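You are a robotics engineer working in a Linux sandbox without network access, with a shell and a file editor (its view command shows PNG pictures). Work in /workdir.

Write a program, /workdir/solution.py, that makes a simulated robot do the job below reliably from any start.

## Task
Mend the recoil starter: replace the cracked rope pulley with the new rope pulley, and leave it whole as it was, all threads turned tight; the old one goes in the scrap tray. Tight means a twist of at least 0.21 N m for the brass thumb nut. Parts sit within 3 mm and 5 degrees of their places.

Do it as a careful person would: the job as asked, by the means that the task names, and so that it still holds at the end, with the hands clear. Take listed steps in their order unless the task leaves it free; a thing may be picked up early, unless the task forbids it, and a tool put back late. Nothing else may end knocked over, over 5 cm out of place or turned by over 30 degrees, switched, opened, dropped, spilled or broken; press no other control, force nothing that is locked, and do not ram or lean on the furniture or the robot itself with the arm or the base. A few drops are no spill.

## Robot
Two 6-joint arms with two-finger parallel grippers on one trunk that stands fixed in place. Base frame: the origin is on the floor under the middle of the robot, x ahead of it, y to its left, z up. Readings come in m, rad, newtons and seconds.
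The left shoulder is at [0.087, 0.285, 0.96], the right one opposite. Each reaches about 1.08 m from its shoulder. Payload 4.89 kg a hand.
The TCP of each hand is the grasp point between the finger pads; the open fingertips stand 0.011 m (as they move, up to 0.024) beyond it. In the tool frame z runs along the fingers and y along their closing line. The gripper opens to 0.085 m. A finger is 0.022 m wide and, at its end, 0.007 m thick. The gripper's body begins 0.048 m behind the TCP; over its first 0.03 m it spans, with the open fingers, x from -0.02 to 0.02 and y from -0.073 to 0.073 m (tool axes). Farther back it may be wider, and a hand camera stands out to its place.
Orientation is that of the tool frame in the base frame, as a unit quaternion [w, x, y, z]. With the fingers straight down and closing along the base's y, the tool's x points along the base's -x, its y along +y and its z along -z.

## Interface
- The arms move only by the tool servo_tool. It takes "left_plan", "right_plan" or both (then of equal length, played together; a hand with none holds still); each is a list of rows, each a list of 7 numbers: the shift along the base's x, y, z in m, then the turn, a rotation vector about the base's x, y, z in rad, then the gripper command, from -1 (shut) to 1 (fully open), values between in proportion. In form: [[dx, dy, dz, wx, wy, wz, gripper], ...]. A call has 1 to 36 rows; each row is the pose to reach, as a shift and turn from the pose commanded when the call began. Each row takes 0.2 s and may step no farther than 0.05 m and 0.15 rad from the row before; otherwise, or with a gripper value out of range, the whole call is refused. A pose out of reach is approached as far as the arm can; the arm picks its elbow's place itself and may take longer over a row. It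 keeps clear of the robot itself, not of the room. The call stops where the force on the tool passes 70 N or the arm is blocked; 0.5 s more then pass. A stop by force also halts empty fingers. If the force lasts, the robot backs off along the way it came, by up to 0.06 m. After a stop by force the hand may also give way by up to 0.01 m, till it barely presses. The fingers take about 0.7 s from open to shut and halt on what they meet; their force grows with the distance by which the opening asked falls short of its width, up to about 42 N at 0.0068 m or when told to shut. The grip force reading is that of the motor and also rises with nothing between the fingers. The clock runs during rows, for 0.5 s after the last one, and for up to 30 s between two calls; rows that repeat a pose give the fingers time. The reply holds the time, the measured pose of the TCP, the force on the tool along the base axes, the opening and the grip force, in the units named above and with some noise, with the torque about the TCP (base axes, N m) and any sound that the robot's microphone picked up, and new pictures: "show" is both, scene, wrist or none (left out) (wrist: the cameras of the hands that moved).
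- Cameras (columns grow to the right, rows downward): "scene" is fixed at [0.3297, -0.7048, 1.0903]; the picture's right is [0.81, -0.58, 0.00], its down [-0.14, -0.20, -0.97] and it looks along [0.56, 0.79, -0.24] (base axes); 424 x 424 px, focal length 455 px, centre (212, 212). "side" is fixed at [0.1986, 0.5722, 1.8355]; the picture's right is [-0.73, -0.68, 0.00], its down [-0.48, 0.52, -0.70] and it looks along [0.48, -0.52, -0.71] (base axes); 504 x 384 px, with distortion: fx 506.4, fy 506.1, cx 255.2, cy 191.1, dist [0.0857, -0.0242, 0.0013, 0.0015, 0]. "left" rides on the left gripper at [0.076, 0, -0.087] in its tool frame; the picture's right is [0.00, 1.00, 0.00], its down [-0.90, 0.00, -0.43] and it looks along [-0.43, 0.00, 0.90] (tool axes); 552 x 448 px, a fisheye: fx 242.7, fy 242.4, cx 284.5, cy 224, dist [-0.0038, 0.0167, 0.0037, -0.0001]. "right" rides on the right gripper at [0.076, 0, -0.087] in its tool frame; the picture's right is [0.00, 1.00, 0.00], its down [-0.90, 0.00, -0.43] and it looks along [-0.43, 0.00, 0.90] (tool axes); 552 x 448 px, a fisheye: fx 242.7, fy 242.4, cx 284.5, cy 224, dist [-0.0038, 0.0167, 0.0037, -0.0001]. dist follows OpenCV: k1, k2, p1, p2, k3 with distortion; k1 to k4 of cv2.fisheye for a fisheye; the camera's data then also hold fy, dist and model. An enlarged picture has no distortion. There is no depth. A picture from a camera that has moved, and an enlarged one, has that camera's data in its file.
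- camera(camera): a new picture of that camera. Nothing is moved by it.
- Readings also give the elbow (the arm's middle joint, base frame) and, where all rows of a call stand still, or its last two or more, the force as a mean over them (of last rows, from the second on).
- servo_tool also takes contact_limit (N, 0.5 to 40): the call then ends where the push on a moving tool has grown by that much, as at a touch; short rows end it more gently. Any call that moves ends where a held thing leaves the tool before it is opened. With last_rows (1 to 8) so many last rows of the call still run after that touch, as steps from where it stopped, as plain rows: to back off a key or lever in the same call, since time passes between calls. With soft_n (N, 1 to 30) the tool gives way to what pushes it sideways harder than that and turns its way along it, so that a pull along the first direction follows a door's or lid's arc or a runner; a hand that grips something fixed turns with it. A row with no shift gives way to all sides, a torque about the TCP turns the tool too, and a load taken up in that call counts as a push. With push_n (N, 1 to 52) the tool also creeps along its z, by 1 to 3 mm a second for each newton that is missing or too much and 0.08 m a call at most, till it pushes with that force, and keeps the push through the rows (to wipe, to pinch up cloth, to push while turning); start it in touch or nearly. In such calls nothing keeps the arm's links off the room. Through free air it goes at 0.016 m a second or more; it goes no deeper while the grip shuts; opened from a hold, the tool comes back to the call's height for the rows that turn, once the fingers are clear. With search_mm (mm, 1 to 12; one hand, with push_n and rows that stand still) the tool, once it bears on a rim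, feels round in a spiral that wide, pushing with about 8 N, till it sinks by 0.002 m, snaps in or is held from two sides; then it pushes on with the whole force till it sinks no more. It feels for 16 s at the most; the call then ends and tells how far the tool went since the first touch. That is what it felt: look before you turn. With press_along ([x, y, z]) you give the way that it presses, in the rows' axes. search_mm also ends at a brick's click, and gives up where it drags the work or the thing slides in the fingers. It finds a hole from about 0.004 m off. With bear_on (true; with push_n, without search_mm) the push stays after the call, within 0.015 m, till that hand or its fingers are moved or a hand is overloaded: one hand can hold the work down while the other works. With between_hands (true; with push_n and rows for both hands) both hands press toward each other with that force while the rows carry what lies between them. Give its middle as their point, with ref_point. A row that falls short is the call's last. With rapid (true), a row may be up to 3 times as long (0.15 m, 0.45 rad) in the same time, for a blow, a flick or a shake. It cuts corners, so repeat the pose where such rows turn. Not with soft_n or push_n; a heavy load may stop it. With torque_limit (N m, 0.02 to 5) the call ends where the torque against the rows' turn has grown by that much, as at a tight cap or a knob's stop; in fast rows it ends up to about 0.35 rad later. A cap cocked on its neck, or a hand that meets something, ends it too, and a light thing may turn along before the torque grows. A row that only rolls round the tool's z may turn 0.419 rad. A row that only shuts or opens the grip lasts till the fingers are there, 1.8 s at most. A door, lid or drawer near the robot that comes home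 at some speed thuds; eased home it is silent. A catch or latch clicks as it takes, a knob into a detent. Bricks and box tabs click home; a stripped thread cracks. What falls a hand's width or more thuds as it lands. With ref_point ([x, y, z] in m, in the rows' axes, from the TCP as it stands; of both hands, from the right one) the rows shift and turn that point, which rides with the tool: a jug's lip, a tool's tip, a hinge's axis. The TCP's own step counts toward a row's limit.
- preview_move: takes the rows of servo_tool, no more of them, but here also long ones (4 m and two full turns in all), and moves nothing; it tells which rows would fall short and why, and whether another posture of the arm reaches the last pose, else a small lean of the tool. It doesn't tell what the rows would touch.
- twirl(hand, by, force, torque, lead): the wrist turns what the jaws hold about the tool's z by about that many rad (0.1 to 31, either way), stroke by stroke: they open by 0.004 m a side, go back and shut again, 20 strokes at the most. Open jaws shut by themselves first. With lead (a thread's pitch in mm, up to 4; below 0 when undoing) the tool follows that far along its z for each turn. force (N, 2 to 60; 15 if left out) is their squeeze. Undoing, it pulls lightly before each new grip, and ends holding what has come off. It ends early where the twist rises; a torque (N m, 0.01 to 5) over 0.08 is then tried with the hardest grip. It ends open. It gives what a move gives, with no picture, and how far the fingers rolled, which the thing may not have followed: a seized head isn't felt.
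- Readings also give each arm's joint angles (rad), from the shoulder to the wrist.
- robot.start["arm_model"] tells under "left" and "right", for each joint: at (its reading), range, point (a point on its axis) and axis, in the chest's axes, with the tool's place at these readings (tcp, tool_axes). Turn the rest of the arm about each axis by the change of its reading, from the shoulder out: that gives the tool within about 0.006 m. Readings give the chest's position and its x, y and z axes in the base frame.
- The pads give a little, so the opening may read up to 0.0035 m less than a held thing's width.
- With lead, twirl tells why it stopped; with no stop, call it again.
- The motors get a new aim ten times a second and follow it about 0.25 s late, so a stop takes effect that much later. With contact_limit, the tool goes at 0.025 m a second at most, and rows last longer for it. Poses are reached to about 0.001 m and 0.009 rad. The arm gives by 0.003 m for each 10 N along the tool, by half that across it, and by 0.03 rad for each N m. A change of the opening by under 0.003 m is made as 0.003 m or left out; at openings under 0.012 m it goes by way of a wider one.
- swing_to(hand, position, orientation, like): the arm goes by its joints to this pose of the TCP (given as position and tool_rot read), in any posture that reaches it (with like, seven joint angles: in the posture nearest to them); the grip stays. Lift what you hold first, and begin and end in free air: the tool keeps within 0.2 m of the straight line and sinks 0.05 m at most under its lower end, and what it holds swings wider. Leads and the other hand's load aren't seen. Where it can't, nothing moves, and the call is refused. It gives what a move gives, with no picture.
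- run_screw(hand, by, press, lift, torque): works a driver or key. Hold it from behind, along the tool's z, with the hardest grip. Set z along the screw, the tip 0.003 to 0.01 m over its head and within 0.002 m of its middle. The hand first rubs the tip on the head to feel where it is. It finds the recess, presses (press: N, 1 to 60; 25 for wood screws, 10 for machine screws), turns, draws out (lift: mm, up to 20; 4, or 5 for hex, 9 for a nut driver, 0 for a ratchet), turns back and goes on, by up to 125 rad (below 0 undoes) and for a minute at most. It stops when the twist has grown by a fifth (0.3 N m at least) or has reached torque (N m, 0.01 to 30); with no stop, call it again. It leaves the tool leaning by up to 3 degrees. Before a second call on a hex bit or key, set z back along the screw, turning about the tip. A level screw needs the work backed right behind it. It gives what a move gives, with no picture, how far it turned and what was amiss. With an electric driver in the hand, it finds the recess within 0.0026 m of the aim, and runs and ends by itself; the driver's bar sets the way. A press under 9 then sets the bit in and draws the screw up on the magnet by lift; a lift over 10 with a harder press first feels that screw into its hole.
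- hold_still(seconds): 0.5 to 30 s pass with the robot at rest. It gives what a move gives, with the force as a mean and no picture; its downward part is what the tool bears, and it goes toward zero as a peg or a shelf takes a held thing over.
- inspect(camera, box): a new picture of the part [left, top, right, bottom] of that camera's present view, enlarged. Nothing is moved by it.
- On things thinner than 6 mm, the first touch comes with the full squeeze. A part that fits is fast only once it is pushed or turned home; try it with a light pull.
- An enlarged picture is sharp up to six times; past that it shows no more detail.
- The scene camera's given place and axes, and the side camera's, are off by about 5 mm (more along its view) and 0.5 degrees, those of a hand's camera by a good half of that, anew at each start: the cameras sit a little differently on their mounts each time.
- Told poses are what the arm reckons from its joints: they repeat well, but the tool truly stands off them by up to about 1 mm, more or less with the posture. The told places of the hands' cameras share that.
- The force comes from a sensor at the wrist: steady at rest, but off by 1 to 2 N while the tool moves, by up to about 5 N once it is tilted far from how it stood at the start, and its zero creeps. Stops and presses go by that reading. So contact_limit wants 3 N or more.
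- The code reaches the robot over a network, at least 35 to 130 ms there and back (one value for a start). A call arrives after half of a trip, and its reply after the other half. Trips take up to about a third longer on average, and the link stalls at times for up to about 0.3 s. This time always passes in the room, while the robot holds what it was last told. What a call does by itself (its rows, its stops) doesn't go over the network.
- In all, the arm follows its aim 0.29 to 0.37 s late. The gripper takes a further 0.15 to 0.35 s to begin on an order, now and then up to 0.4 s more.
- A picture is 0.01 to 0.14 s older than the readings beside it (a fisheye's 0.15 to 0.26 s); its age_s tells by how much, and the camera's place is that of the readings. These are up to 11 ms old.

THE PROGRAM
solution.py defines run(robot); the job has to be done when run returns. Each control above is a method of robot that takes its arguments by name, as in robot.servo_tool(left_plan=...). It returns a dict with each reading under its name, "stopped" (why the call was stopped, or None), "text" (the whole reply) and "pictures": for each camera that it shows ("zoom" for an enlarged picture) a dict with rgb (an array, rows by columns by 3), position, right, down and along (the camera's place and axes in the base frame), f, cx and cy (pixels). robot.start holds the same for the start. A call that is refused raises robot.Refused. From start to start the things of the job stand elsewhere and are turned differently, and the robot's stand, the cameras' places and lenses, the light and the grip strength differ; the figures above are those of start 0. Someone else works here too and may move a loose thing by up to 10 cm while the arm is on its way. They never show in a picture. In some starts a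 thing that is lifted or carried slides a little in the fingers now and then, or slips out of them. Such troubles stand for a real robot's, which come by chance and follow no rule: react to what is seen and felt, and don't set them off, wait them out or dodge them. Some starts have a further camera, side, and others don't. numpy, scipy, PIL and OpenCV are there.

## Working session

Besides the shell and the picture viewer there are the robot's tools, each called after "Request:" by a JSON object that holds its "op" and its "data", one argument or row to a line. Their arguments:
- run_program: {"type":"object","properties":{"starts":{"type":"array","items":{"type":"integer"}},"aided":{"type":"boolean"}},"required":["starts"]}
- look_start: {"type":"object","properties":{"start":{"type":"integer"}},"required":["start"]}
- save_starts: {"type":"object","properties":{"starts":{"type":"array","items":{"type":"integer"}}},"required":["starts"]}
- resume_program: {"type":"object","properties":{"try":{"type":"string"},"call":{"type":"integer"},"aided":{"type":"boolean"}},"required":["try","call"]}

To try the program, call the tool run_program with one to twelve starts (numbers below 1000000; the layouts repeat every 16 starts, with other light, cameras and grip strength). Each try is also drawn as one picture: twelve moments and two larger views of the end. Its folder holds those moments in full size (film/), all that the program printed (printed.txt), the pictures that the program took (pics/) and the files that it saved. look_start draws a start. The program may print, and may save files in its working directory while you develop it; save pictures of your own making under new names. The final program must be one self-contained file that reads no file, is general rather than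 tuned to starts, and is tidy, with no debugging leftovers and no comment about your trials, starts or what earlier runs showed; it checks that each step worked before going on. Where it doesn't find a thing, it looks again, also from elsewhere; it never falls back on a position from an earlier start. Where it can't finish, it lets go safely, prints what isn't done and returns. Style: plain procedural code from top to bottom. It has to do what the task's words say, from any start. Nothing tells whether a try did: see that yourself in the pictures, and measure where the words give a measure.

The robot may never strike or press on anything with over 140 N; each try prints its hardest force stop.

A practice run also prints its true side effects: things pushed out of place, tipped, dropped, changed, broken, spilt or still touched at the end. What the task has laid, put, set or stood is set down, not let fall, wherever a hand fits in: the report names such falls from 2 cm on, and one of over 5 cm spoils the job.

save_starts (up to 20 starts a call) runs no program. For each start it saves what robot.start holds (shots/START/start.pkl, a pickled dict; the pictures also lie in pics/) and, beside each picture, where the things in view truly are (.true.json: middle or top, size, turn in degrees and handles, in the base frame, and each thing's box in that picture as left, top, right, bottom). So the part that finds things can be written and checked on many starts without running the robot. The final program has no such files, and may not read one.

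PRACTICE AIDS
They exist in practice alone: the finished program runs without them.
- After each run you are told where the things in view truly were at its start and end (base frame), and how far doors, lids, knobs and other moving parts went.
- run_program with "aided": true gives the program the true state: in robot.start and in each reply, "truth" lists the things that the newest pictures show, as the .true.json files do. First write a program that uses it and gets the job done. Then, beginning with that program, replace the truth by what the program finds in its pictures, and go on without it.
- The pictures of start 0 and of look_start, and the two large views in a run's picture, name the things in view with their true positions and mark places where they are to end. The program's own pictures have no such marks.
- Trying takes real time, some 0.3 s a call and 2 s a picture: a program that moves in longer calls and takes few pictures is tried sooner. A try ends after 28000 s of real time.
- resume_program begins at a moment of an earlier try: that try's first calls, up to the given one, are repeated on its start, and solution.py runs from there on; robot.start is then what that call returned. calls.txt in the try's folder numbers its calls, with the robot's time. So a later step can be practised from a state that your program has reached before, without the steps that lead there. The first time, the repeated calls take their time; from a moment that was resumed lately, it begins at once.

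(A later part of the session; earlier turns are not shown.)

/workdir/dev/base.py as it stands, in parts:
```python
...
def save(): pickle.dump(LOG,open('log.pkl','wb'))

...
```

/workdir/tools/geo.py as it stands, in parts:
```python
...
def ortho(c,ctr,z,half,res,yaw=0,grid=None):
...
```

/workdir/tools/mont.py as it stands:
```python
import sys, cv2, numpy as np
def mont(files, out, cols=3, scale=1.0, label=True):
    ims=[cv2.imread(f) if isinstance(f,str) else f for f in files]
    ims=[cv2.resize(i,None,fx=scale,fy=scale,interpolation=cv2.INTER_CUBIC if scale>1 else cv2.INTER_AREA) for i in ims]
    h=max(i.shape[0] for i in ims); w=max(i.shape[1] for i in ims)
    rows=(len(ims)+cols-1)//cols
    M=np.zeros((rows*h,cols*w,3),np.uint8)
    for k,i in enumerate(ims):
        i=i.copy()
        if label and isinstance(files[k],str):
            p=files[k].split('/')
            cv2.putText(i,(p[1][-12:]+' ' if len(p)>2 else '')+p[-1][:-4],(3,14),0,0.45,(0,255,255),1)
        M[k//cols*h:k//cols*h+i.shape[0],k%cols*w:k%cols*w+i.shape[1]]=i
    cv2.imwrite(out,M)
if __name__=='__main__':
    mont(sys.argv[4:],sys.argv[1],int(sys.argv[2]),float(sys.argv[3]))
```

View /workdir/tmp/a.png

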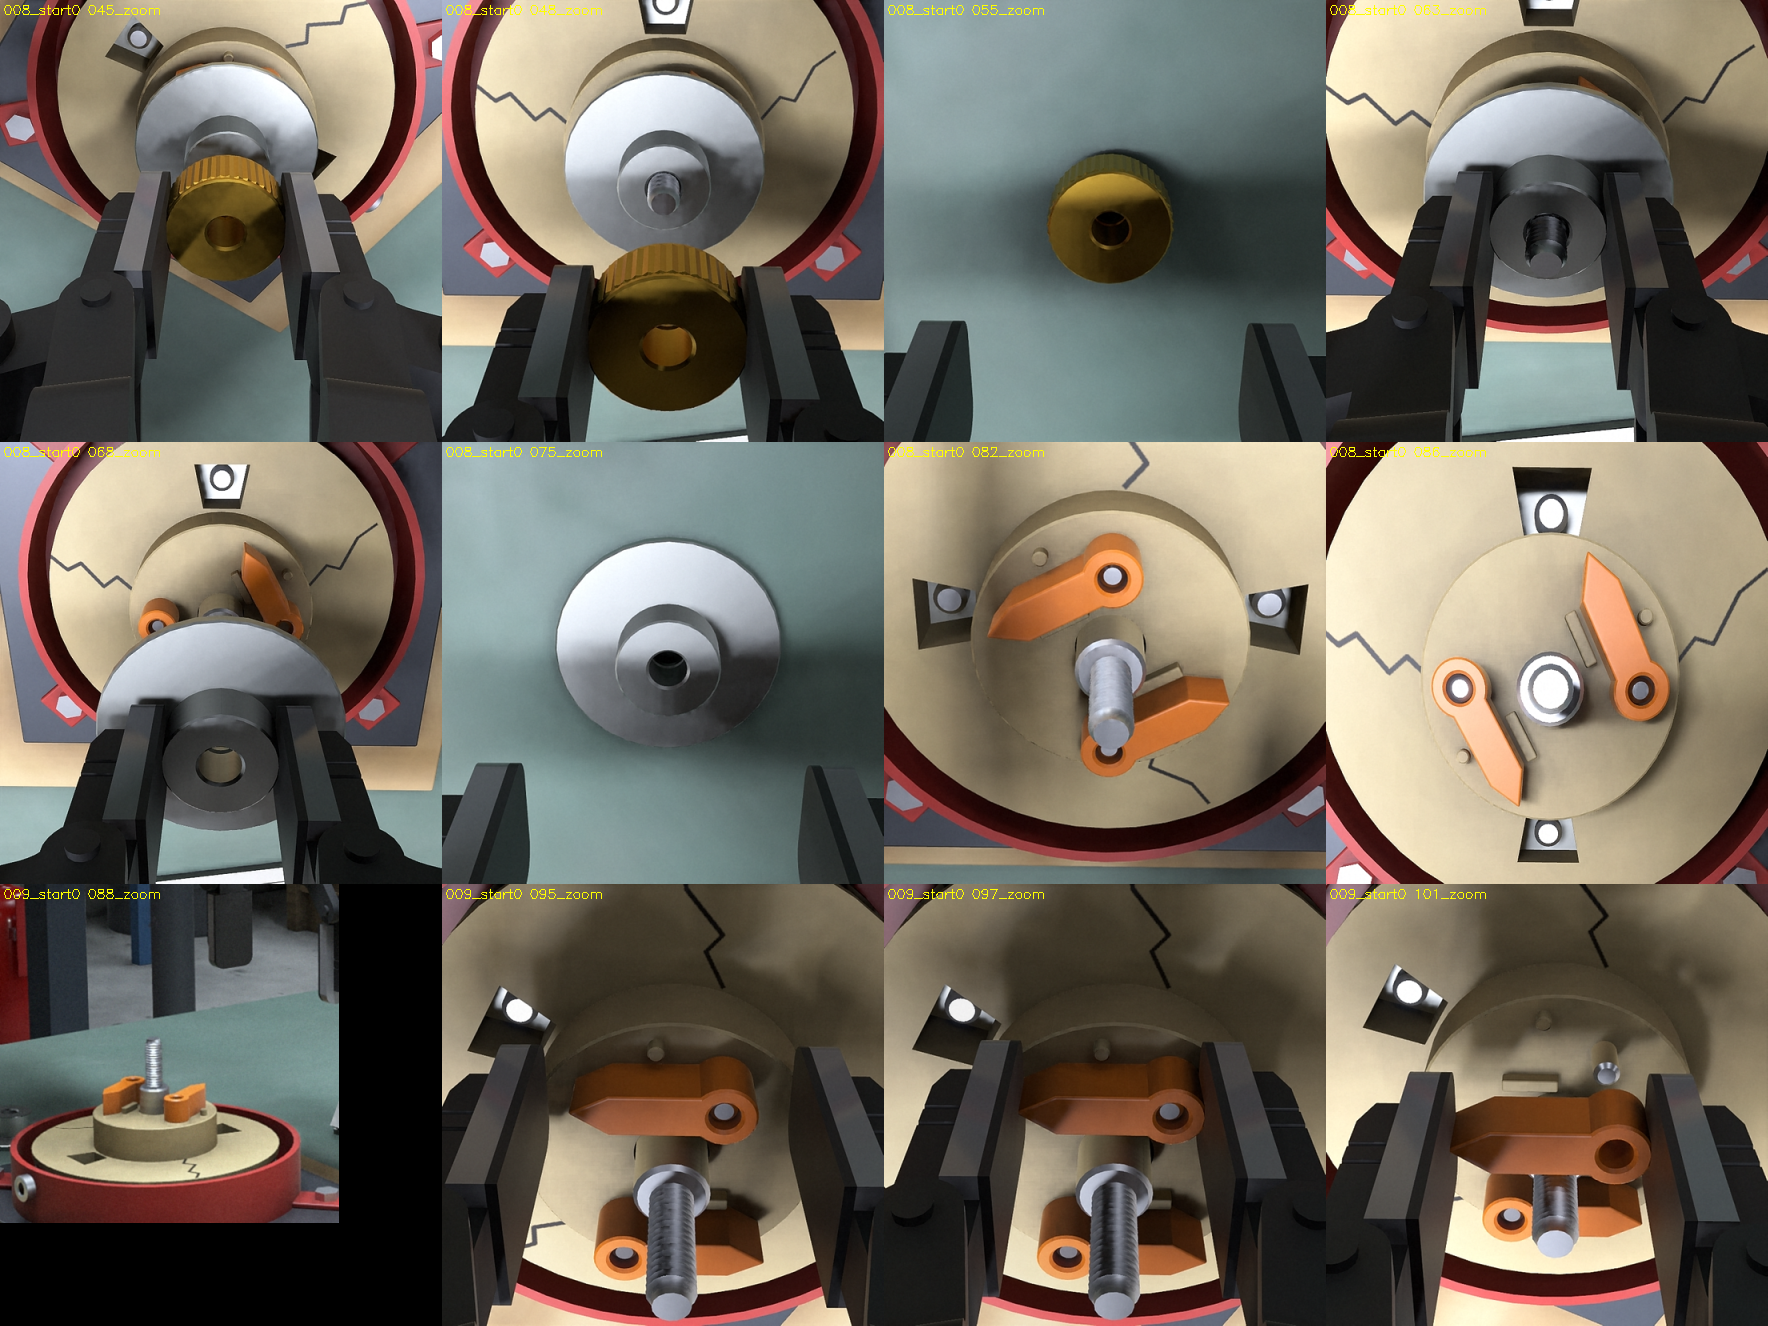

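```bash
cd /workdir; python3 tools/mont.py tmp/a.png 4 0.8 runs/009_start0/pics/{109,137,142}_zoom.png runs/010_start0/pics/{151,154,156,170,221}_zoom.png; cat runs/008_start0/printed.txt | head -30 | cut -c1-260
```

```text
move [0.8553 0.1397 0.9   ] t=232.3 p=[0.8549, 0.14, 0.9001] yaw=0.11 F=[-0.3, 0.4, -0.3] T=[-0.06, -0.03, 0.01] w=0.0275 gf=23.4 stop=None
zoom nutup [212, 173, 356, 290] 3.63 times; it has an f, cx and cy of its own (552, 552, 3) 880.1 277.9 245.8
    {'name': 'brass thumb nut', 'centre': [0.855, 0.141, 0.881], 'size': [0.028, 0.028, 0.015], 'yaw': -80.0, 'tilt': 1, 'foot_top_z': [0.873, 0.889]}
move [0.8 0.3 0.9] t=234.3 p=[0.8, 0.2999, 0.9005] yaw=0.23 F=[0.7, 0.1, -0.4] T=[-0.02, 0.1, 0.0] w=0.0275 gf=22.9 stop=None
move [0.8   0.3   0.775] t=236.1 p=[0.8007, 0.3, 0.7748] yaw=0.23 F=[0.1, 0.3, 0.0] T=[-0.05, 0.03, 0.02] w=0.0275 gf=23.5 stop=None
move [0.8   0.3   0.755] t=237.7 p=[0.8, 0.3004, 0.7664] yaw=-0.34 F=[0.5, 0.5, 1.0] T=[-0.08, 0.02, 0.02] w=0.0275 gf=23.9 stop=stopped in row 5 (left hand): the force on the tool changed by as much as was asked; the commanded pose now lies on the row's line,
    {'name': 'brass thumb nut', 'centre': [0.8, 0.301, 0.748], 'size': [0.028, 0.028, 0.015], 'yaw': -80.0, 'tilt': 0, 'foot_top_z': [0.74, 0.755]}
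    {'name': 'thumb nut', 'centre': [0.815, 0.177, 0.378], 'size': [0.022, 0.022, 0.015], 'yaw': 180.0, 'tilt': 0, 'foot_top_z': [0.371, 0.386]}
    {'name': 'thumb nut', 'centre': [0.815, 0.124, 0.378], 'size': [0.022, 0.022, 0.015], 'yaw': 180.0, 'tilt': 0, 'foot_top_z': [0.371, 0.386]}
zoom nutpark [190, 193, 376, 345] 2.57 times; it has an f, cx and cy of its own (552, 552, 3) 623.8 280.7 137.8
    {'name': 'brass thumb nut', 'centre': [0.8, 0.301, 0.748], 'size': [0.028, 0.028, 0.015], 'yaw': -80.0, 'tilt': 0, 'foot_top_z': [0.74, 0.755]}
    {'name': 'thumb nut', 'centre': [0.815, 0.177, 0.378], 'size': [0.022, 0.022, 0.015], 'yaw': 180.0, 'tilt': 0, 'foot_top_z': [0.371, 0.386]}
    {'name': 'thumb nut', 'centre': [0.815, 0.124, 0.378], 'size': [0.022, 0.022, 0.015], 'yaw': 180.0, 'tilt': 0, 'foot_top_z': [0.371, 0.386]}
grip 0.045 t=239.3 p=[0.7999, 0.3003, 0.7664] yaw=-0.34 F=[0.0, 0.6, 1.0] T=[-0.11, -0.01, 0.02] w=0.0448 gf=0.1 stop=None
move [0.8  0.3  0.83] t=241.1 p=[0.8, 0.2997, 0.8302] yaw=-0.34 F=[0.5, 0.3, 0.8] T=[-0.05, 0.08, 0.0] w=0.0448 gf=0.0 stop=None
zoom nutpark [220, 166, 350, 272] 4.06 times; it has an f, cx and cy of its own (552, 552, 3) 985.6 273.8 297.9
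    {'name': 'brass thumb nut', 'centre': [0.8, 0.301, 0.747], 'size': [0.028, 0.028, 0.015], 'yaw': -80.0, 'tilt': 0, 'foot_top_z': [0.74, 0.755]}
move [0.8  0.3  0.88] t=242.5 p=[0.7999, 0.2997, 0.8802] yaw=-0.34 F=[-0.5, 0.6, 0.1] T=[-0.08, -0.06, 0.0] w=0.0448 gf=0.0 stop=None
move [0.8553 0.1397 0.88  ] t=244.8 p=[0.8552, 0.1392, 0.8799] yaw=-0.34 F=[0.0, 1.0, 0.3] T=[-0.15, 0.01, 0.01] w=0.0448 gf=0.0 stop=None
zoom plate [223, 178, 346, 278] 4.32 times; it has an f, cx and cy of its own (552, 552, 3) 1047.9 275.8 257.3
    {'name': 'friction plate', 'centre': [0.855, 0.14, 0.816], 'size': [0.054, 0.054, 0.014], 'yaw': -90.0, 'tilt': 0, 'foot_top_z': [0.809, 0.823]}
move [0.8553 0.1397 0.8376] t=246.2 p=[0.8552, 0.1406, 0.8375] yaw=-0.34 F=[0.2, -0.3, 0.5] T=[0.04, 0.05, 0.03] w=0.0448 gf=0.0 stop=None
move [0.8553 0.1397 0.8376] t=247.4 p=[0.8562, 0.1399, 0.8373] yaw=-0.34 F=[0.1, 0.5, 0.4] T=[-0.07, 0.03, 0.03] w=0.0448 gf=0.0 stop=None
grip 0.018 t=249.8 p=[0.8557, 0.1394, 0.8373] yaw=-0.34 F=[0.5, 0.2, 0.6] T=[-0.03, 0.08, 0.01] w=0.024 gf=32.6 stop=None
zoom plate [206, 198, 364, 326] 3.16 times; it has an f, cx and cy of its own (552, 552, 3) 766.8 274.0 140.3
    {'name': 'friction plate', 'centre': [0.855, 0.14, 0.816], 'size': [0.054, 0.054, 0.014], 'yaw': -90.0, 'tilt': 0, 'foot_top_z': [0.809, 0.823]}
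rows [0.    0.    0.002 0.    0.    0.   ] t=251.1 p=[0.8554, 0.1394, 0.8393] yaw=-0.34 F=[0.2, -0.2, 0.4] T=[0.02, 0.03, 0.01] w=0.024 gf=32.4 stop=None ["left joints allow a turn about the tool's z of: [3.142, -2.793]"]
rows [0.    0.    0.002 0.    0.    0.   ] t=252.2 p=[0.8553, 0.1397, 0.8413] yaw=-0.34 F=[0.2, 0.8, -0.5] T=[-0.12, 0.03, 0.01] w=0.024 gf=32.6 stop=None ["left joints allow a turn about the tool's z of: [3.142, -2.793]"]
rows [0.    0.    0.002 0.    0.    0.   ] t=253.4 p=[0.8555, 0.1396, 0.8432] yaw=-0.34 F=[0.0, -0.1, -0.4] T=[0.02, 0.02, 0.0] w=0.024 gf=32.3 stop=None ["left joints allow a turn about the tool's z of: [3.142, -2.793]"]
move [0.8553 0.1397 0.89  ] t=255.7 p=[0.8555, 0.1393, 0.8902] yaw=-0.34 F=[0.2, 0.5, -1.3] T=[-0.08, 0.04, -0.01] w=0.024 gf=32.6 stop=None
```

View /workdir/tmp/a.png

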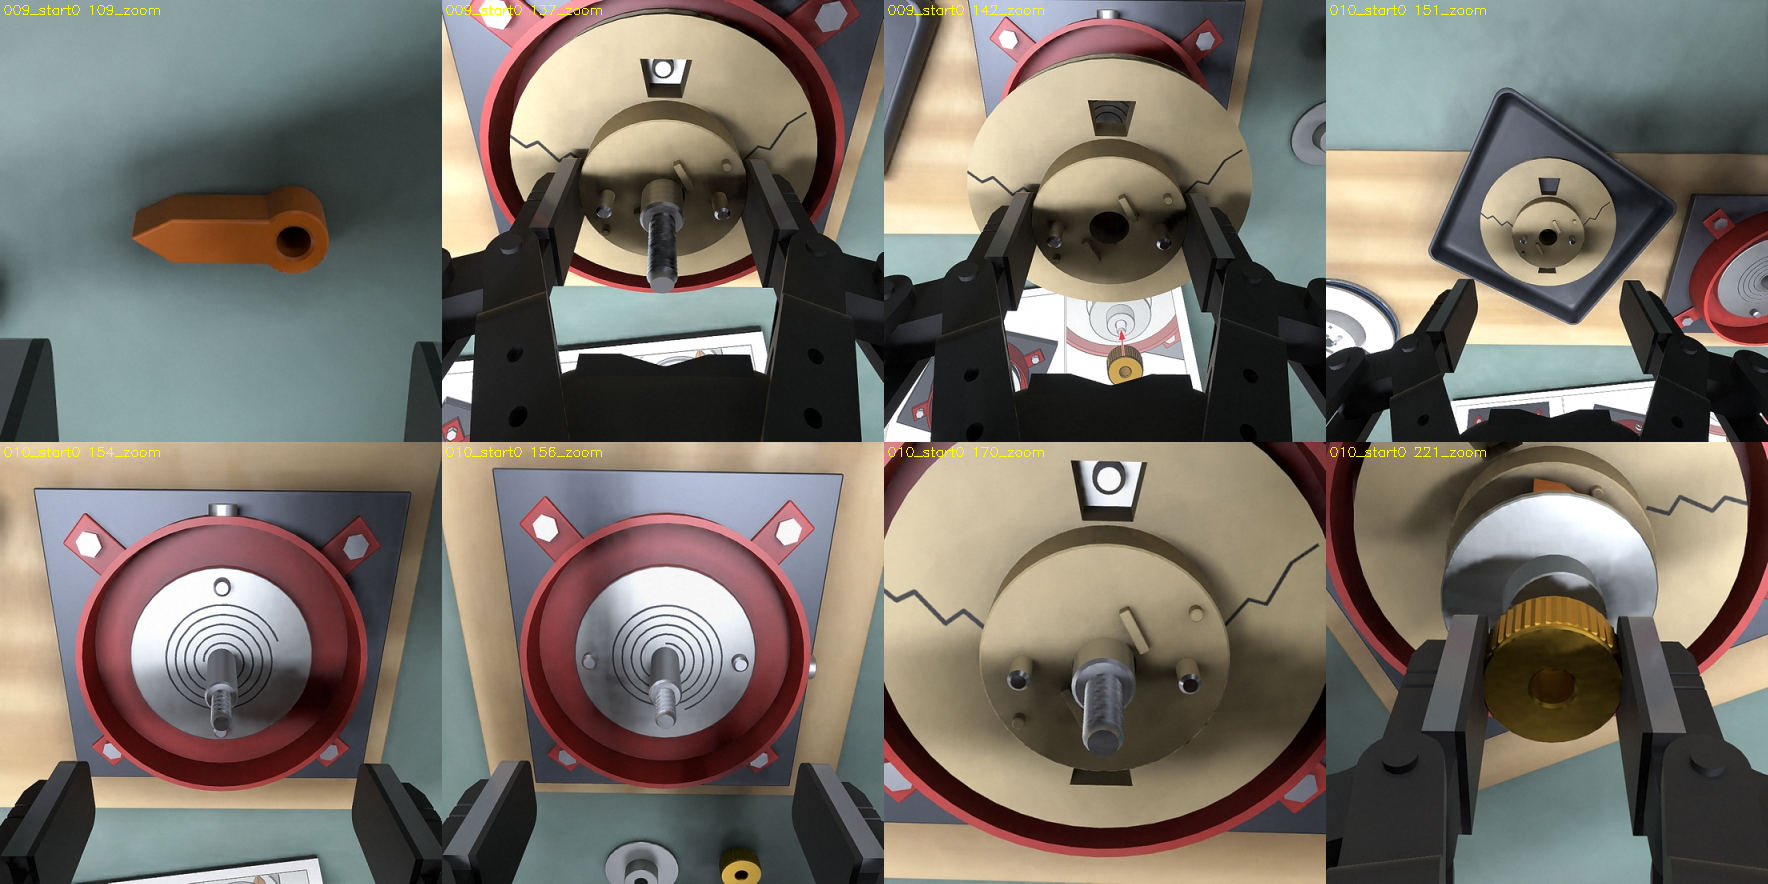

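```bash
cd /workdir; cat > tools/vis0.py <<'EOF'
import cv2, pickle, json
import numpy as np
from scipy.optimize import least_squares
from scipy.spatial.transform import Rotation as Rot
np.set_printoptions(suppress=True,precision=2,linewidth=160)
MM=0.001
def frame(p=(0,0,0),w=(0,0,0)):
    T=np.eye(4); T[:3,:3]=Rot.from_rotvec(w).as_matrix(); T[:3,3]=p; return T
def carry(T,P): return P@T[:3,:3].T+T[:3,3]
def ring(r,z,x=0,y=0,n=None):
    n=n or int(np.clip(4*r,16,120)); a=np.arange(n)*2*np.pi/n
    return np.stack([x+r*np.cos(a),y+r*np.sin(a),z+0*a,-np.sin(a),np.cos(a)],1)
def line(a,b,z,n):
    a=np.array(a,float); b=np.array(b,float); t=(b-a)/np.linalg.norm(b-a); s=(np.arange(n)+1)/(n+1)
    return np.column_stack([a+s[:,None]*(b-a),np.full(n,z),np.tile(t,(n,1))])
def poly(c,z,n): return np.vstack([line(c[i],c[(i+1)%len(c)],z,n) for i in range(len(c))])
def twice(e): return np.vstack([e,e*[-1,-1,1,-1,-1]])
def mkview(pic):
    v=dict(pic); T=np.eye(4); T[:3]=np.column_stack([pic['right'],pic['down'],pic['along'],pic['position']]); v['T']=T
    v['img']=cv2.GaussianBlur(np.ascontiguousarray(pic['rgb']).astype(np.float32),(0,0),0.9); return v
def project(v,P,T=None):
    T=v['T'] if T is None else T
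    q=(P-T[:3,3])@T[:3,:3]
    if v.get('model')=='fisheye':
        r=np.hypot(q[...,0],q[...,1])+1e-9; th=np.arctan2(r,q[...,2])
        s=th*np.polyval([*v['dist'][::-1],1],th**2)/r
    else: s=1/q[...,2]
    return q[...,:2]*s[...,None]*[v['f'],v.get('fy',v['f'])]+[v['cx'],v['cy']]
def sample(img,uv):
    sh=uv.shape[:-1]; u=(uv.reshape(sh[0],-1,2)-0.5).astype(np.float32)
    return cv2.remap(img,u,None,cv2.INTER_LINEAR,borderMode=cv2.BORDER_REPLICATE).reshape(*sh,3)
def hidden(E,solids,eye):
    P=E[:,:3]; out=np.zeros(len(P),bool); d=(eye-P); d=d/d[:,2:]
    for x,y,r,z0,z1 in solids:
        lo=np.maximum(z0-P[:,2],0); hi=z1-P[:,2]; o=P[:,:2]-[x,y]
        t=np.clip(-(o*d[:,:2]).sum(1)/((d[:,:2]**2).sum(1)+1e-9),lo,np.maximum(hi,lo))
        out|=(hi>0.3)&(np.linalg.norm(o+t[:,None]*d[:,:2],axis=1)<r+0.5)
    return out
def match(v,P,D,reach,T):
    uv=project(v,P,T); t=project(v,P+1e-4*D,T)-uv; t/=np.linalg.norm(t,axis=1,keepdims=True); n=t[:,::-1]*[-1,1]
    s=np.arange(-np.ceil(reach)-1.5,np.ceil(reach)+1.6,0.5)
    g=uv[:,None,None]+s[None,:,None,None]*n[:,None,None]+np.array([-2,0,2])[None,None,:,None]*t[:,None,None]
    pr=sample(v['img'],g).mean(2)
    e=np.linalg.norm(pr[:,2:]-pr[:,:-2],axis=2)/(pr.mean((1,2))[:,None]+20); s=s[1:-1]
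    pk=(e[:,1:-1]>e[:,2:])&(e[:,1:-1]>=e[:,:-2])
    sc=np.where(pk,np.sqrt(e[:,1:-1])*np.exp(-(s[1:-1]/reach)**2),0); k=sc.argmax(1)+1; i=np.arange(len(k))
    a,b,c=e[i,k-1],e[i,k],e[i,k+1]
    off=s[k]+0.25*(a-c)/np.minimum(a-2*b+c,-1e-9)
    ok=pk[i,k-1]&(uv>4).all(1)&(uv<np.array(v['img'].shape[1::-1])-4).all(1)
    return uv+np.where(ok,off,0)[:,None]*n,n,np.where(ok,b,0)
def draw(v,P,T=None,scale=2,col=(0,255,0)):
    im=cv2.resize(np.ascontiguousarray(v['rgb'][...,::-1]),None,fx=scale,fy=scale,interpolation=cv2.INTER_CUBIC)
    for u in project(v,P,T): cv2.circle(im,(int((u[0]*scale-0.5)*8),int((u[1]*scale-0.5)*8)),8,col,-1,cv2.LINE_AA,3)
    return im
def bundle(views,build,par,free,poses,psig,cam=np.zeros(6),csig=(2.5,2.5,2.5,5,5,5),reaches=(8,5,3,2,2),which=None):
    "poses: list of 4x4; which[i]: pose index of view i; build(par,i)->(edges mm, solids). units mm / mrad"
    which=which or [0]*len(views); par=dict(par); n=len(poses)
    x=np.concatenate([cam,np.zeros(6*n),[par[k] for k in free]]); x0=x.copy(); x0[:6]=0
    sig=np.concatenate([csig,np.tile(psig,n),np.full(len(free),3.0)])
    def un(x):
        Ts=[]
        for j,T in enumerate(poses):
            q=x[6+6*j:12+6*j]*MM; Ts.append(frame(q[:3])@T@frame(w=q[3:]))
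        return frame(x[:3]*MM,x[3:6]*MM),Ts,{**par,**dict(zip(free,x[6+6*n:]))}
    for reach in reaches:
        C,Ts,p=un(x); M=[]
        for i,v in enumerate(views):
            E,S=build(p,i); T=Ts[which[i]]; Tc=v['T']@C
            vis=~hidden(E,S,carry(np.linalg.inv(T),Tc[:3,3])/MM)
            uv,nn,st=match(v,carry(T,E[:,:3]*MM),E[:,3:]@T[:3,:2].T,reach,Tc)
            k=vis&(st>0.015); M.append((k,uv[k],nn[k],np.sqrt(st[k]/(st[k]+0.1))))
        def res(x):
            C,Ts,p=un(x); out=[]
            for i,(v,(k,uv,nn,w)) in enumerate(zip(views,M)):
                E,_=build(p,i); r=((project(v,carry(Ts[which[i]],E[k,:3]*MM),v['T']@C)-uv)*nn).sum(1); c=reach/4
                out.append(w*np.sign(r)*c*np.sqrt(np.log1p((r/c)**2)))
            return np.concatenate(out+[(x-x0)/sig])
        x=least_squares(res,x,x_scale=1.0,max_nfev=12).x
    C,Ts,p=un(x); r=res(x)[:-len(x)]
    return x[:6],Ts,p,np.median(abs(r))
def load(f):
    c=json.load(open(f[:-4]+'.json')); c['rgb']=cv2.imread(f)[...,::-1]
    return mkview(c)
EOF
cat > tmp/g1.py <<'EOF'
import sys; sys.path.insert(0,'tools')
from vis0 import *
import geo
from mont import mont
L=pickle.load(open('runs/012_start1/log.pkl','rb'))
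cal=[l for l in L if l['tag']=='cal']
ims=[geo.ortho(cal[0]['pic'],(0.855,0.19),z,0.095,0.00025,grid=0.01) for z in (0.75,0.782)]
mont(ims,'tmp/a.png',2,1.0)
EOF
python3 tmp/g1.py
```

```text
(no output)
```

View /workdir/tmp/a.png

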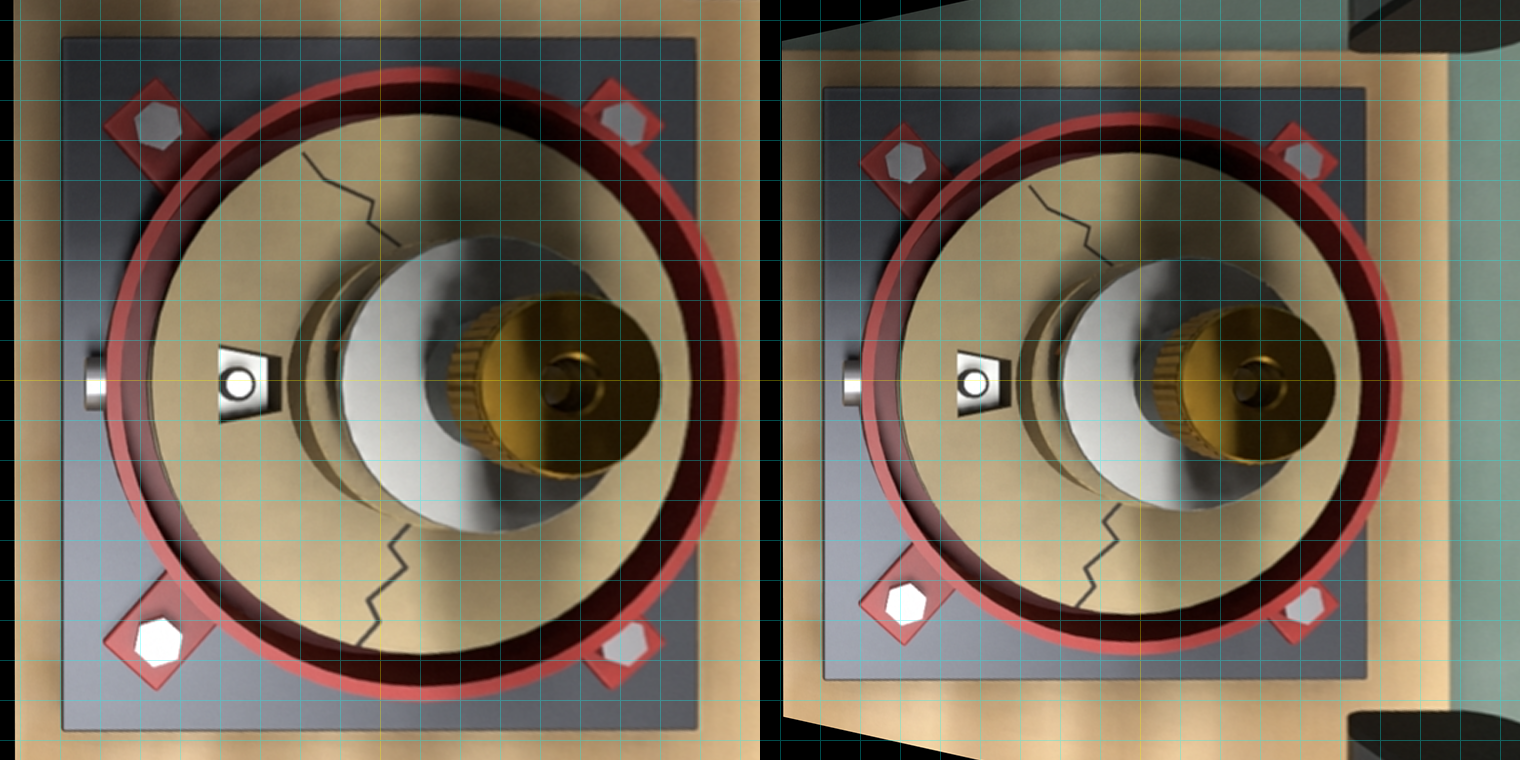

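```bash
cd /workdir; cat > tmp/g2.py <<'EOF'
import sys; sys.path.insert(0,'tools')
from vis0 import *
from mont import mont
par=dict(bx=78,by=85,bz=5,ro=67,ri=63.5,rz=36,fr=57,fz=36,w0=30,w1=43,h0=5.5,h1=8.3,pr=27,pz=66,nr=14,nz=92,hr=29,hz=51)
def build(p,i):
    E=[poly([(p['bx'],p['by']),(-p['bx'],p['by']),(-p['bx'],-p['by']),(p['bx'],-p['by'])],p['bz'],25),ring(p['ro'],p['rz'],n=100),ring(p['ri'],p['rz'],n=100),ring(p['fr'],p['fz'],n=100),
       twice(poly([(p['w0'],p['h0']),(p['w1'],p['h1']),(p['w1'],-p['h1']),(p['w0'],-p['h0'])],p['fz'],8)),ring(p['pr'],p['pz'],n=60),ring(p['nr'],p['nz'],n=50),ring(p['hr'],p['hz'],n=60)]
    S=[(0,0,67,5,33),(0,0,29,36,51),(0,0,27,63,66),(0,0,14,77,92)]
    return np.vstack(E),S
out=[]; ims=[]
for s in (1,2,3,4,5,6,7,8,9,10,11,15):
    L=pickle.load(open(f'runs/012_start{s}/log.pkl','rb'))
    cal=[l for l in L if l['tag']=='cal']; V=[mkview(l['pic']) for l in cal]
    t=[l for l in L if l['tag']=='touch'][0]['pos']
    T=frame([*cal[0]['pos'][:2],t[2]-0.0242-0.092])
    ps=[3,3,0.01,3,3,30]
    cam,Ts,p,e=bundle(V,build,par,[],[T],ps,reaches=(14,8,5))
    fr=[k for k in par if k not in('nz','fr')]
    cam,Ts,p,e=bundle(V,build,par,fr,Ts,ps,cam=cam,reaches=(5,3,2,2))
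    print(s,cam,Ts[0][:3,3]*1000,np.degrees(Rot.from_matrix(Ts[0][:3,:3]).as_rotvec()),round(e,2)); out.append([p[k] for k in par])
    if s==1:
        for v in V[:2]:
            E,S=build(p,0); Tc=v['T']@frame(cam[:3]*MM,cam[3:]*MM); E=E[~hidden(E,S,carry(np.linalg.inv(Ts[0]),Tc[:3,3])/MM)]
            ims.append(draw(v,carry(Ts[0],E[:,:3]*MM),Tc,1.6))
out=np.array(out)
for k,m,sd in zip(par,np.median(out,0),out.std(0)): print(k,round(m,2),round(sd,2),end=' | ')
mont(ims,'tmp/a.png',2,1.0)
EOF
time python3 tmp/g2.py
```

```text
1 [ 0.81  0.92  2.97 -2.09  1.9   2.44] [854.3  190.37 745.8 ] [ 0.    0.07 -0.08] 0.15
2 [-0.62 -1.09 -1.35  0.02 -2.73  0.44] [906.22 289.63 745.9 ] [-0.01  0.03  0.05] 0.2
3 [-1.61 -0.43  2.25  1.95 -0.81  2.44] [855.03 188.93 745.9 ] [ 0.12 -0.02 -0.27] 0.14
4 [ 4.53 -0.78 -3.58  2.28 -9.08 -5.83] [855.59 289.95 746.1 ] [-0.   -0.82  0.06] 0.4
5 [-0.52 -1.12  7.27  0.76 -6.17  0.01] [905.8  240.44 746.8 ] [-0.03  0.02 -0.32] 0.18
6 [ 2.14  0.11  4.14 -2.61  2.13 -0.1 ] [904.49 240.33 744.7 ] [-0.08  0.15  0.06] 0.19
7 [-4.07  0.43  7.36  3.92 -1.05  1.33] [855.59 189.44 746.2 ] [ 0.11  0.02 -0.54] 0.1
8 [-0.68  0.91  2.83 -0.24 -3.02 -2.11] [854.69 239.47 745.8 ] [-0.11  0.01  0.26] 0.1
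9 [-3.73 -0.34  1.01 -1.28 -2.97 -3.95] [854.97 140.3  745.4 ] [-0.02  0.02  0.21] 0.23
10 [-0.7  -2.05  4.12 -0.15  0.24 -1.23] [855.37 189.53 746.3 ] [ 0.07 -0.24  0.02] 0.17
11 [ 0.83  0.56 11.17 -0.45  3.73  1.03] [855.23 190.68 745.5 ] [ 0.06  0.12 -0.38] 0.19
15 [ 2.88  1.22 -3.97 -1.42 -0.49  0.02] [905.55 139.59 745.8 ] [-0.08  0.04 -0.14] 0.14
bx 76.73 0.93 | by 83.65 0.93 | bz 10.66 2.64 | ro 66.81 0.16 | ri 63.77 0.14 | rz 36.85 0.54 | fr 57.0 0.0 | fz 35.98 0.29 | w0 29.51 0.72 | w1 42.8 0.17 | h0 5.84 0.08 | h1 8.44 0.31 | pr 26.09 0.26 | pz 66.26 0.11 | nr 13.38 0.25 | nz 92.0 0.0 | hr 28.54 0.41 | hz 51.15 0.42 | 
real	0m19.819s
user	0m39.182s
sys	0m0.088s
```

View /workdir/tmp/a.png

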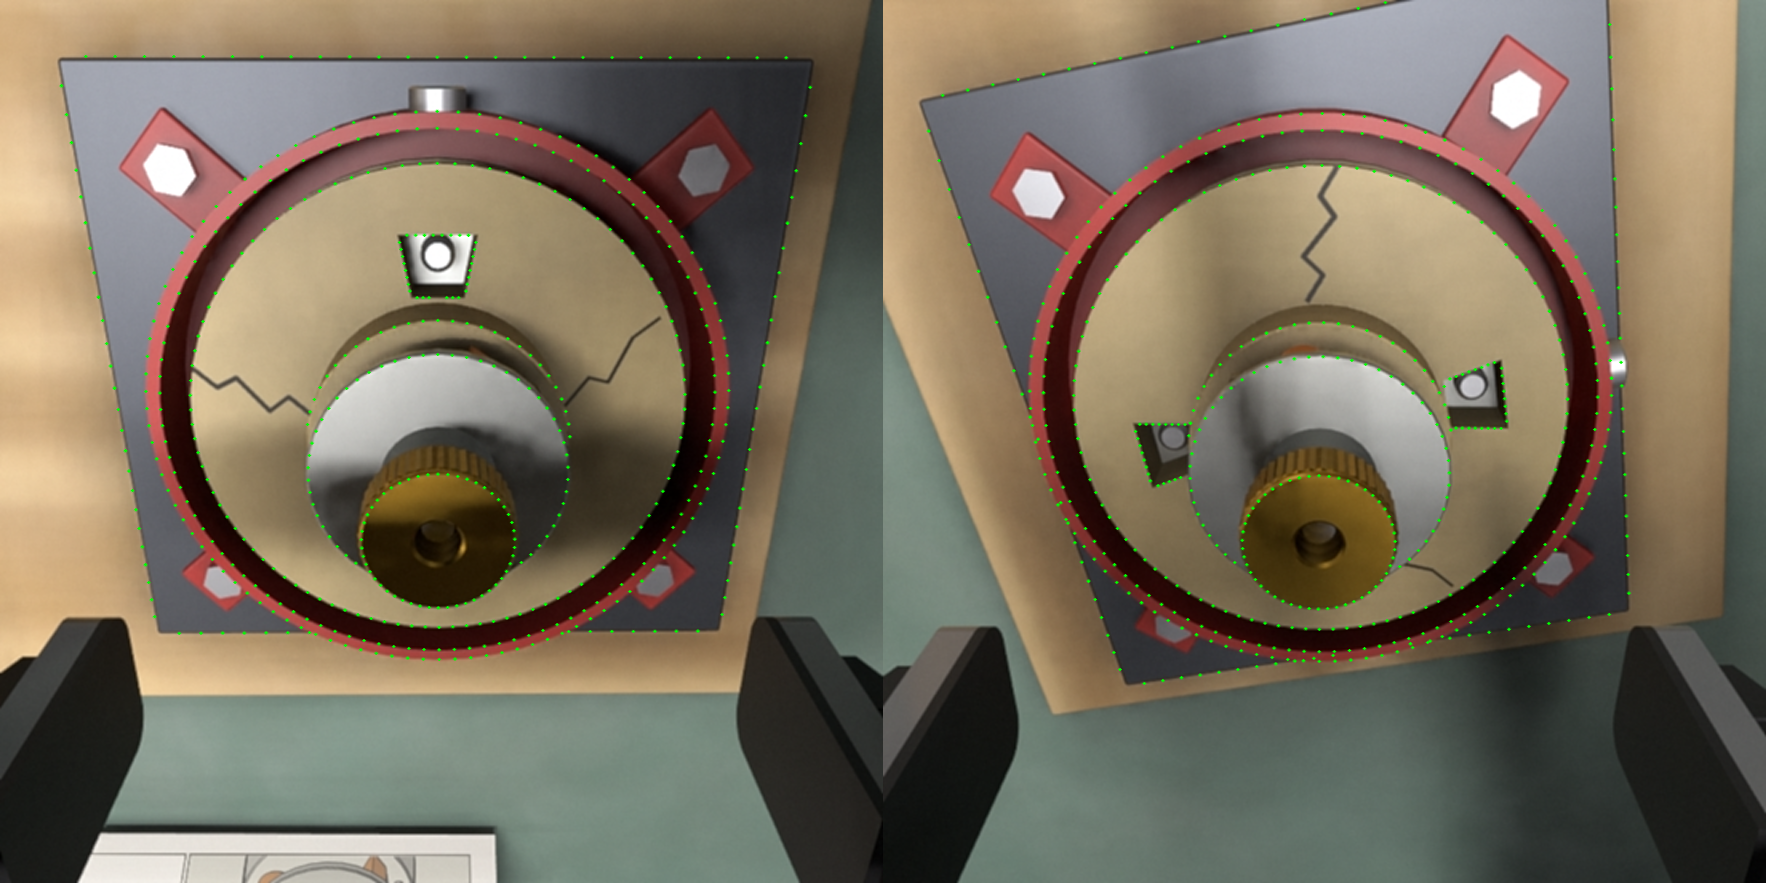

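```bash
cd /workdir; export OMP_NUM_THREADS=1; sed -i 's/^par=dict.*/par=dict(bx=77.5,by=84.5,bz=8,ro=66.8,ri=63.8,rz=37,fr=57,fz=36,w0=29.7,w1=42.8,h0=5.85,h1=8.5,pr=26.2,pz=66,nr=13.4,nz=92,hr=28.7,hz=51)/; s/ps=\[3,3,0.01,3,3,30\]/ps=[3,3,0.01,1,1,30]/; s/reaches=(14,8,5))/reaches=(20,14,8,5),csig=(3,3,6,5,5,5))/; s/reaches=(5,3,2,2))/reaches=(5,3,2,2),csig=(3,3,6,5,5,5))/' tmp/g2.py; python3 tmp/g2.py; ls runs/003_start0/pics/*zoom.png; cat runs/003_start0/printed.txt | cut -c1-150 | head -40
```

```text
1 [ 0.82  0.9   2.97 -2.21  1.85  2.48] [854.31 190.37 745.8 ] [-0.    0.06 -0.08] 0.15
2 [-0.62 -1.12 -1.35 -0.15 -2.75  0.49] [906.22 289.62 745.9 ] [-0.02  0.02  0.05] 0.2
3 [-1.58 -0.46  2.27  1.81 -0.99  2.42] [855.03 188.92 745.9 ] [ 0.09 -0.03 -0.27] 0.15
4 [ 5.81 -2.82  6.55  0.61 -2.5  -2.41] [855.22 290.25 746.1 ] [0.01 0.04 0.09] 0.25
5 [-0.51 -1.14  7.29  0.66 -6.24  0.21] [905.8  240.45 746.8 ] [-0.03  0.02 -0.33] 0.19
6 [ 2.21  0.27  3.84 -2.57  1.83  0.11] [904.5  240.34 744.7 ] [-0.07  0.14  0.04] 0.18
7 [-4.08  0.43  7.37  3.91 -0.95  0.9 ] [855.59 189.43 746.2 ] [ 0.1   0.02 -0.51] 0.1
8 [-0.68  0.9   2.82 -0.31 -2.98 -2.11] [854.68 239.47 745.8 ] [-0.11  0.02  0.26] 0.1
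9 [-3.78 -0.38  0.99 -1.55 -2.72 -4.25] [854.98 140.3  745.4 ] [-0.02  0.01  0.23] 0.23
10 [-0.7  -2.02  4.1  -0.08  0.24 -1.32] [855.35 189.52 746.3 ] [ 0.06 -0.21  0.02] 0.17
11 [ 0.85  0.83 11.46  1.57  3.61  1.03] [855.26 190.66 745.5 ] [ 0.04  0.07 -0.38] 0.17
15 [ 2.89  1.17 -4.01 -1.74 -0.54  0.29] [905.56 139.59 745.8 ] [-0.07  0.03 -0.16] 0.14
bx 76.7 0.13 | by 83.63 0.21 | bz 10.71 0.44 | ro 66.81 0.03 | ri 63.76 0.07 | rz 36.89 0.22 | fr 57.0 0.0 | fz 36.02 0.18 | w0 29.49 0.17 | w1 42.81 0.08 | h0 5.83 0.03 | h1 8.44 0.06 | pr 26.09 0.08 | pz 66.3 0.25 | nr 13.37 0.06 | nz 92.0 0.0 | hr 28.54 0.05 | hz 51.21 0.28 | runs/003_start0/pics/003_zoom.png
runs/003_start0/pics/004_zoom.png
runs/003_start0/pics/007_zoom.png
runs/003_start0/pics/008_zoom.png
runs/003_start0/pics/010_zoom.png
runs/003_start0/pics/011_zoom.png
runs/003_start0/pics/015_zoom.png
runs/003_start0/pics/016_zoom.png
runs/003_start0/pics/021_zoom.png
runs/003_start0/pics/022_zoom.png
runs/003_start0/pics/025_zoom.png
runs/003_start0/pics/026_zoom.png
runs/003_start0/pics/029_zoom.png
dict_keys(['stopped', 'text', 'time_s', 'left_position', 'left_tool_rot', 'left_force', 'left_ft_torque', 'left_grip_width', 'left_gripper_force', 'le
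{'left': {'at': [-0.19862, 0.19879, 0.0, 1.70746, 1.90677, 1.57045, -0.20001], 'range': [[-2.96706, 2.96706], [-1.65806, 1.95477], [0.0, 0.0], [0.0349
move [0.855 0.14  0.9  ] t=2.7 p=[0.8542, 0.1405, 0.9] yaw=-0.11 F=[-0.1, 0.4, 0.4] T=[-0.06, -0.01, 0.0] w=0.0851 gf=0.1 stop=None
time_s: 2.7
left_position: [0.8542, 0.1405, 0.9]
left_tool_rot: [0.0, 0.001, 1.0, 0.0]
left_force: [-0.1, 0.4, 0.4]
left_ft_torque: [-0.06, -0.01, 0.0]
left_grip_width: 0.0851
left_gripper_force: 0.1
left_joint angles: [0.178, 0.948, 0.0, 0.794, 1.74, 1.571, 0.176]
left_elbow: [0.398, 0.352, 1.2077]
right_position: [0.5643, -0.2473, 1.0383]
right_tool_rot: [0.0, 0.001, 1.0, 0.0]
right_force: [-0.1, 0.3, -0.5]
right_ft_torque: [-0.04, -0.02, 0.0]
right_grip_width: 0.0851
right_gripper_force: 0.0
right_joint angles: [0.075, 0.089, 0.0, 1.747, 1.836, 1.571, 0.077]
right_elbow: [0.097, -0.4098, 1.3829]
left joints allow a turn about the tool's z of: [3.142, -2.793]
chest position: [-0.0001, -0.0, 0.96]
chest axes: [[1.0, -0.0001, 0.0], [0.0001, 1.0, -0.0001], [0.0, 0.0001, 1.0]]
move [0.855 0.14  0.9  ] t=4.3 p=[0.8542, 0.1407, 0.9002] yaw=-0.11 F=[0.2, 0.5, 0.3] T=[-0.08, 0.03, 0.0] w=0.0851 gf=0.1 stop=None
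[0.178, 0.946, 0.0, 0.794, 1.742, 1.571, 0.176]
zoom st0 [165, 114, 401, 306] 1.99 times; it has an f, cx and cy of its own (552, 552, 3) 482.7 280.0 312.1
zoom st0z [228, 172, 339, 262] 4.81 times; it has an f, cx and cy of its own (552, 552, 3) 1166.6 281.0 311.7
move [0.855 0.14  0.9  ] t=8.2 p=[0.8542, 0.1407, 0.9002] yaw=89.92 F=[0.3, 0.1, 0.2] T=[-0.03, 0.06, 0.0] w=0.0851 gf=0.0 stop=None
[0.178, 0.948, 0.0, 0.792, 1.738, 1.571, 1.747]
zoom st90 [164, 112, 401, 305] 1.97 times; it has an f, cx and cy of its own (552, 552, 3) 478.8 281.5 315.7
zoom st90z [227, 170, 338, 261] 4.80 times; it has an f, cx and cy of its own (552, 552, 3) 1165.4 286.2 319.2
move [0.855 0.14  0.9  ] t=11.1 p=[0.8548, 0.1415, 0.9003] yaw=165.52 F=[0.5, 0.6, -0.6] T=[-0.09, 0.07, 0.0] w=0.0851 gf=0.1 stop=None
[0.176, 0.948, 0.0, 0.792, 1.738, 1.567, 3.065]
zoom st180 [167, 112, 403, 305] 1.98 times; it has an f, cx and cy of its own (552, 552, 3) 481.4 274.4 315.9
zoom st180z [230, 171, 341, 261] 4.81 times; it has an f, cx and cy of its own (552, 552, 3) 1166.6 270.7 316.5
move [0.855 0.14  0.9  ] t=15.4 p=[0.8548, 0.1415, 0.9003] yaw=40.39 F=[0.0, 0.0, 0.6] T=[0.0, 0.01, 0.01] w=0.0851 gf=0.0 stop=None
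move [0.855 0.14  0.9  ] t=20.1 p=[0.855, 0.1416, 0.9002] yaw=-94.78 F=[0.1, 0.0, 0.1] T=[-0.01, 0.02, 0.0] w=0.0851 gf=0.1 stop=None
[0.176, 0.946, 0.0, 0.798, 1.747, 1.571, -1.477]
zoom st-90 [166, 115, 402, 307] 1.99 times; it has an f, cx and cy of its own (552, 552, 3) 483.6 277.2 309.5
zoom st-90z [229, 173, 339, 263] 4.86 times; it has an f, cx and cy of its own (552, 552, 3) 1178.4 278.3 306.8
```

```bash
cd /workdir; export OMP_NUM_THREADS=1; cat > tmp/g3.py <<'EOF'
import sys; sys.path.insert(0,'tools')
from vis0 import *
from mont import mont
par=dict(bx=78,by=85,bz=8.5,ro=68,ri=65,rz=36,fr=58,fz=35,w0=30.1,w1=43.7,h0=5.95,h1=8.6,pr=26.6,pz=66,nr=13.6,nz=92,hr=29,hz=51)
def build(p,i):
    E=[poly([(p['bx'],p['by']),(-p['bx'],p['by']),(-p['bx'],-p['by']),(p['bx'],-p['by'])],p['bz'],25),ring(p['ro'],p['rz'],n=100),ring(p['ri'],p['rz'],n=100),ring(p['fr'],p['fz'],n=100),
       twice(poly([(p['w0'],p['h0']),(p['w1'],p['h1']),(p['w1'],-p['h1']),(p['w0'],-p['h0'])],p['fz'],8)),ring(p['pr'],p['pz'],n=60),ring(p['nr'],p['nz'],n=50),ring(p['hr'],p['hz'],n=60)]
    S=[(0,0,68,5,32),(0,0,29,36,51),(0,0,27,63,66),(0,0,14,77,92)]
    return np.vstack(E),S
out=[]; ims=[]; cams=[]
for s in (1,2,3,4,5,6,7,8,9,10,11,15):
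    L=pickle.load(open(f'runs/012_start{s}/log.pkl','rb'))
    cal=[l for l in L if l['tag']=='cal']; V=[mkview(l['pic']) for l in cal]
    t=[l for l in L if l['tag']=='touch'][0]['pos']
    T=frame([*cal[0]['pos'][:2],t[2]-0.0242-0.092])
    ps=[3,3,0.01,1,1,30]; cs=(3,3,6,5,5,5)
    cam,Ts,p,e=bundle(V,build,par,[],[T],ps,reaches=(20,14,8,5,3),csig=cs)
    sv=mkview([l for l in L if l['tag']=='surveyleft'][0]['pic'])
    _,T2,_,e2=bundle([sv],lambda p,i:(build(p,i)[0][:400],build(p,i)[1]),par,[],Ts,[5,5,9,0.1,0.1,10],cam=cam,csig=[1e9]*6 and (1e-3,)*6,reaches=(3,2,2)) if False else (0,Ts,0,0)
    fr=[k for k in par if k not in('nz','ro')]
    cam,Ts,p,e=bundle(V,build,par,fr,Ts,ps,cam=cam,reaches=(3,2,2),csig=cs)
    print(s,cam,Ts[0][:3,3]*1000,np.degrees(Rot.from_matrix(Ts[0][:3,:3]).as_rotvec()),round(e,2)); out.append([p[k] for k in par]); cams.append(cam)
out=np.array(out); print(np.mean(cams,0),np.std(cams,0))
for k,m,sd in zip(par,np.median(out,0),out.std(0)): print(k,round(m,2),round(sd,2),end=' | ')
V=[load(f'runs/003_start0/pics/{n:03d}_zoom.png') for n in (3,4,7,8,10,11,15,16)]
cam,Ts,p,e=bundle(V,build,par,[],[frame([0.855,0.14,0.746])],ps,reaches=(20,14,8,5,3),csig=cs)
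cam,Ts,p,e=bundle(V,build,par,fr,Ts,ps,cam=cam,reaches=(3,2,2),csig=cs)
print('\nstart0',cam,Ts[0][:3,3]*1000,np.degrees(Rot.from_matrix(Ts[0][:3,:3]).as_rotvec()),e,{k:round(float(v),2) for k,v in p.items()})
np.save('tmp/cam0.npy',cam)
EOF
python3 tmp/g3.py
```

```text
1 [ 0.84  0.7   0.17 -2.3   1.81  2.43] [854.31 190.35 745.8 ] [-0.01  0.06 -0.08] 0.15
2 [-0.64 -1.36 -4.12 -0.27 -2.69  0.46] [906.22 289.61 745.9 ] [-0.02  0.01  0.05] 0.21
3 [-1.6  -0.66 -0.39  1.81 -1.02  2.39] [855.04 188.9  745.9 ] [ 0.09 -0.01 -0.27] 0.14
4 [  7.81  -3.45   2.71  -1.37 -14.99  -9.09] [855.38 290.08 746.1 ] [-0.01  0.01  0.2 ] 0.38
5 [-0.55 -1.52  4.66 -0.29 -6.09  0.03] [905.78 240.44 746.8 ] [-0.02  0.03 -0.31] 0.2
6 [ 2.34  0.09  1.11 -2.57  1.38 -0.11] [904.5  240.38 744.7 ] [-0.02  0.14  0.04] 0.18
7 [-4.16  0.23  4.7   3.9  -0.96  0.93] [855.59 189.41 746.2 ] [ 0.1   0.03 -0.52] 0.1
8 [-0.7   0.71  0.12 -0.37 -2.93 -2.1 ] [854.69 239.47 745.8 ] [-0.1   0.02  0.26] 0.09
9 [-3.83 -0.58 -1.75 -1.58 -2.8  -4.16] [854.98 140.29 745.4 ] [-0.03  0.01  0.22] 0.23
10 [-0.72 -2.26  1.49 -0.18  0.29 -1.24] [855.35 189.51 746.3 ] [ 0.07 -0.19  0.02] 0.17
11 [0.88 0.61 8.75 1.47 3.61 0.98] [855.26 190.66 745.5 ] [ 0.03  0.07 -0.37] 0.18
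15 [ 2.93  0.98 -6.91 -1.72 -0.52  0.25] [905.56 139.58 745.8 ] [-0.07  0.03 -0.15] 0.15
[ 0.22 -0.54  0.88 -0.29 -2.07 -0.77] [3.06 1.32 3.98 1.81 4.6  3.06]
bx 78.08 0.27 | by 85.13 0.32 | bz 9.25 1.55 | ro 68.0 0.0 | ri 64.88 0.05 | rz 35.88 0.95 | fr 58.02 0.05 | fz 35.01 0.82 | w0 30.01 0.33 | w1 43.55 0.08 | h0 5.92 0.28 | h1 8.59 0.46 | pr 26.57 0.03 | pz 65.86 0.07 | nr 13.61 0.08 | nz 92.0 0.0 | hr 29.03 0.13 | hz 50.39 0.52 | 
start0 [-0.99  0.82  1.33  2.71  1.71 -7.13] [854.78 139.5  746.  ] [-0.01 -0.06 -0.1 ] 0.20016144067549896 {'bx': 78.29, 'by': 85.24, 'bz': 8.78, 'ro': 68.0, 'ri': 64.92, 'rz': 35.75, 'fr': 58.06, 'fz': 34.6, 'w0': 29.96, 'w1': 43.67, 'h0': 5.97, 'h1': 8.64, 'pr': 26.55, 'pz': 65.69, 'nr': 13.62, 'nz': 92.0, 'hr': 29.02, 'hz': 50.08}
```

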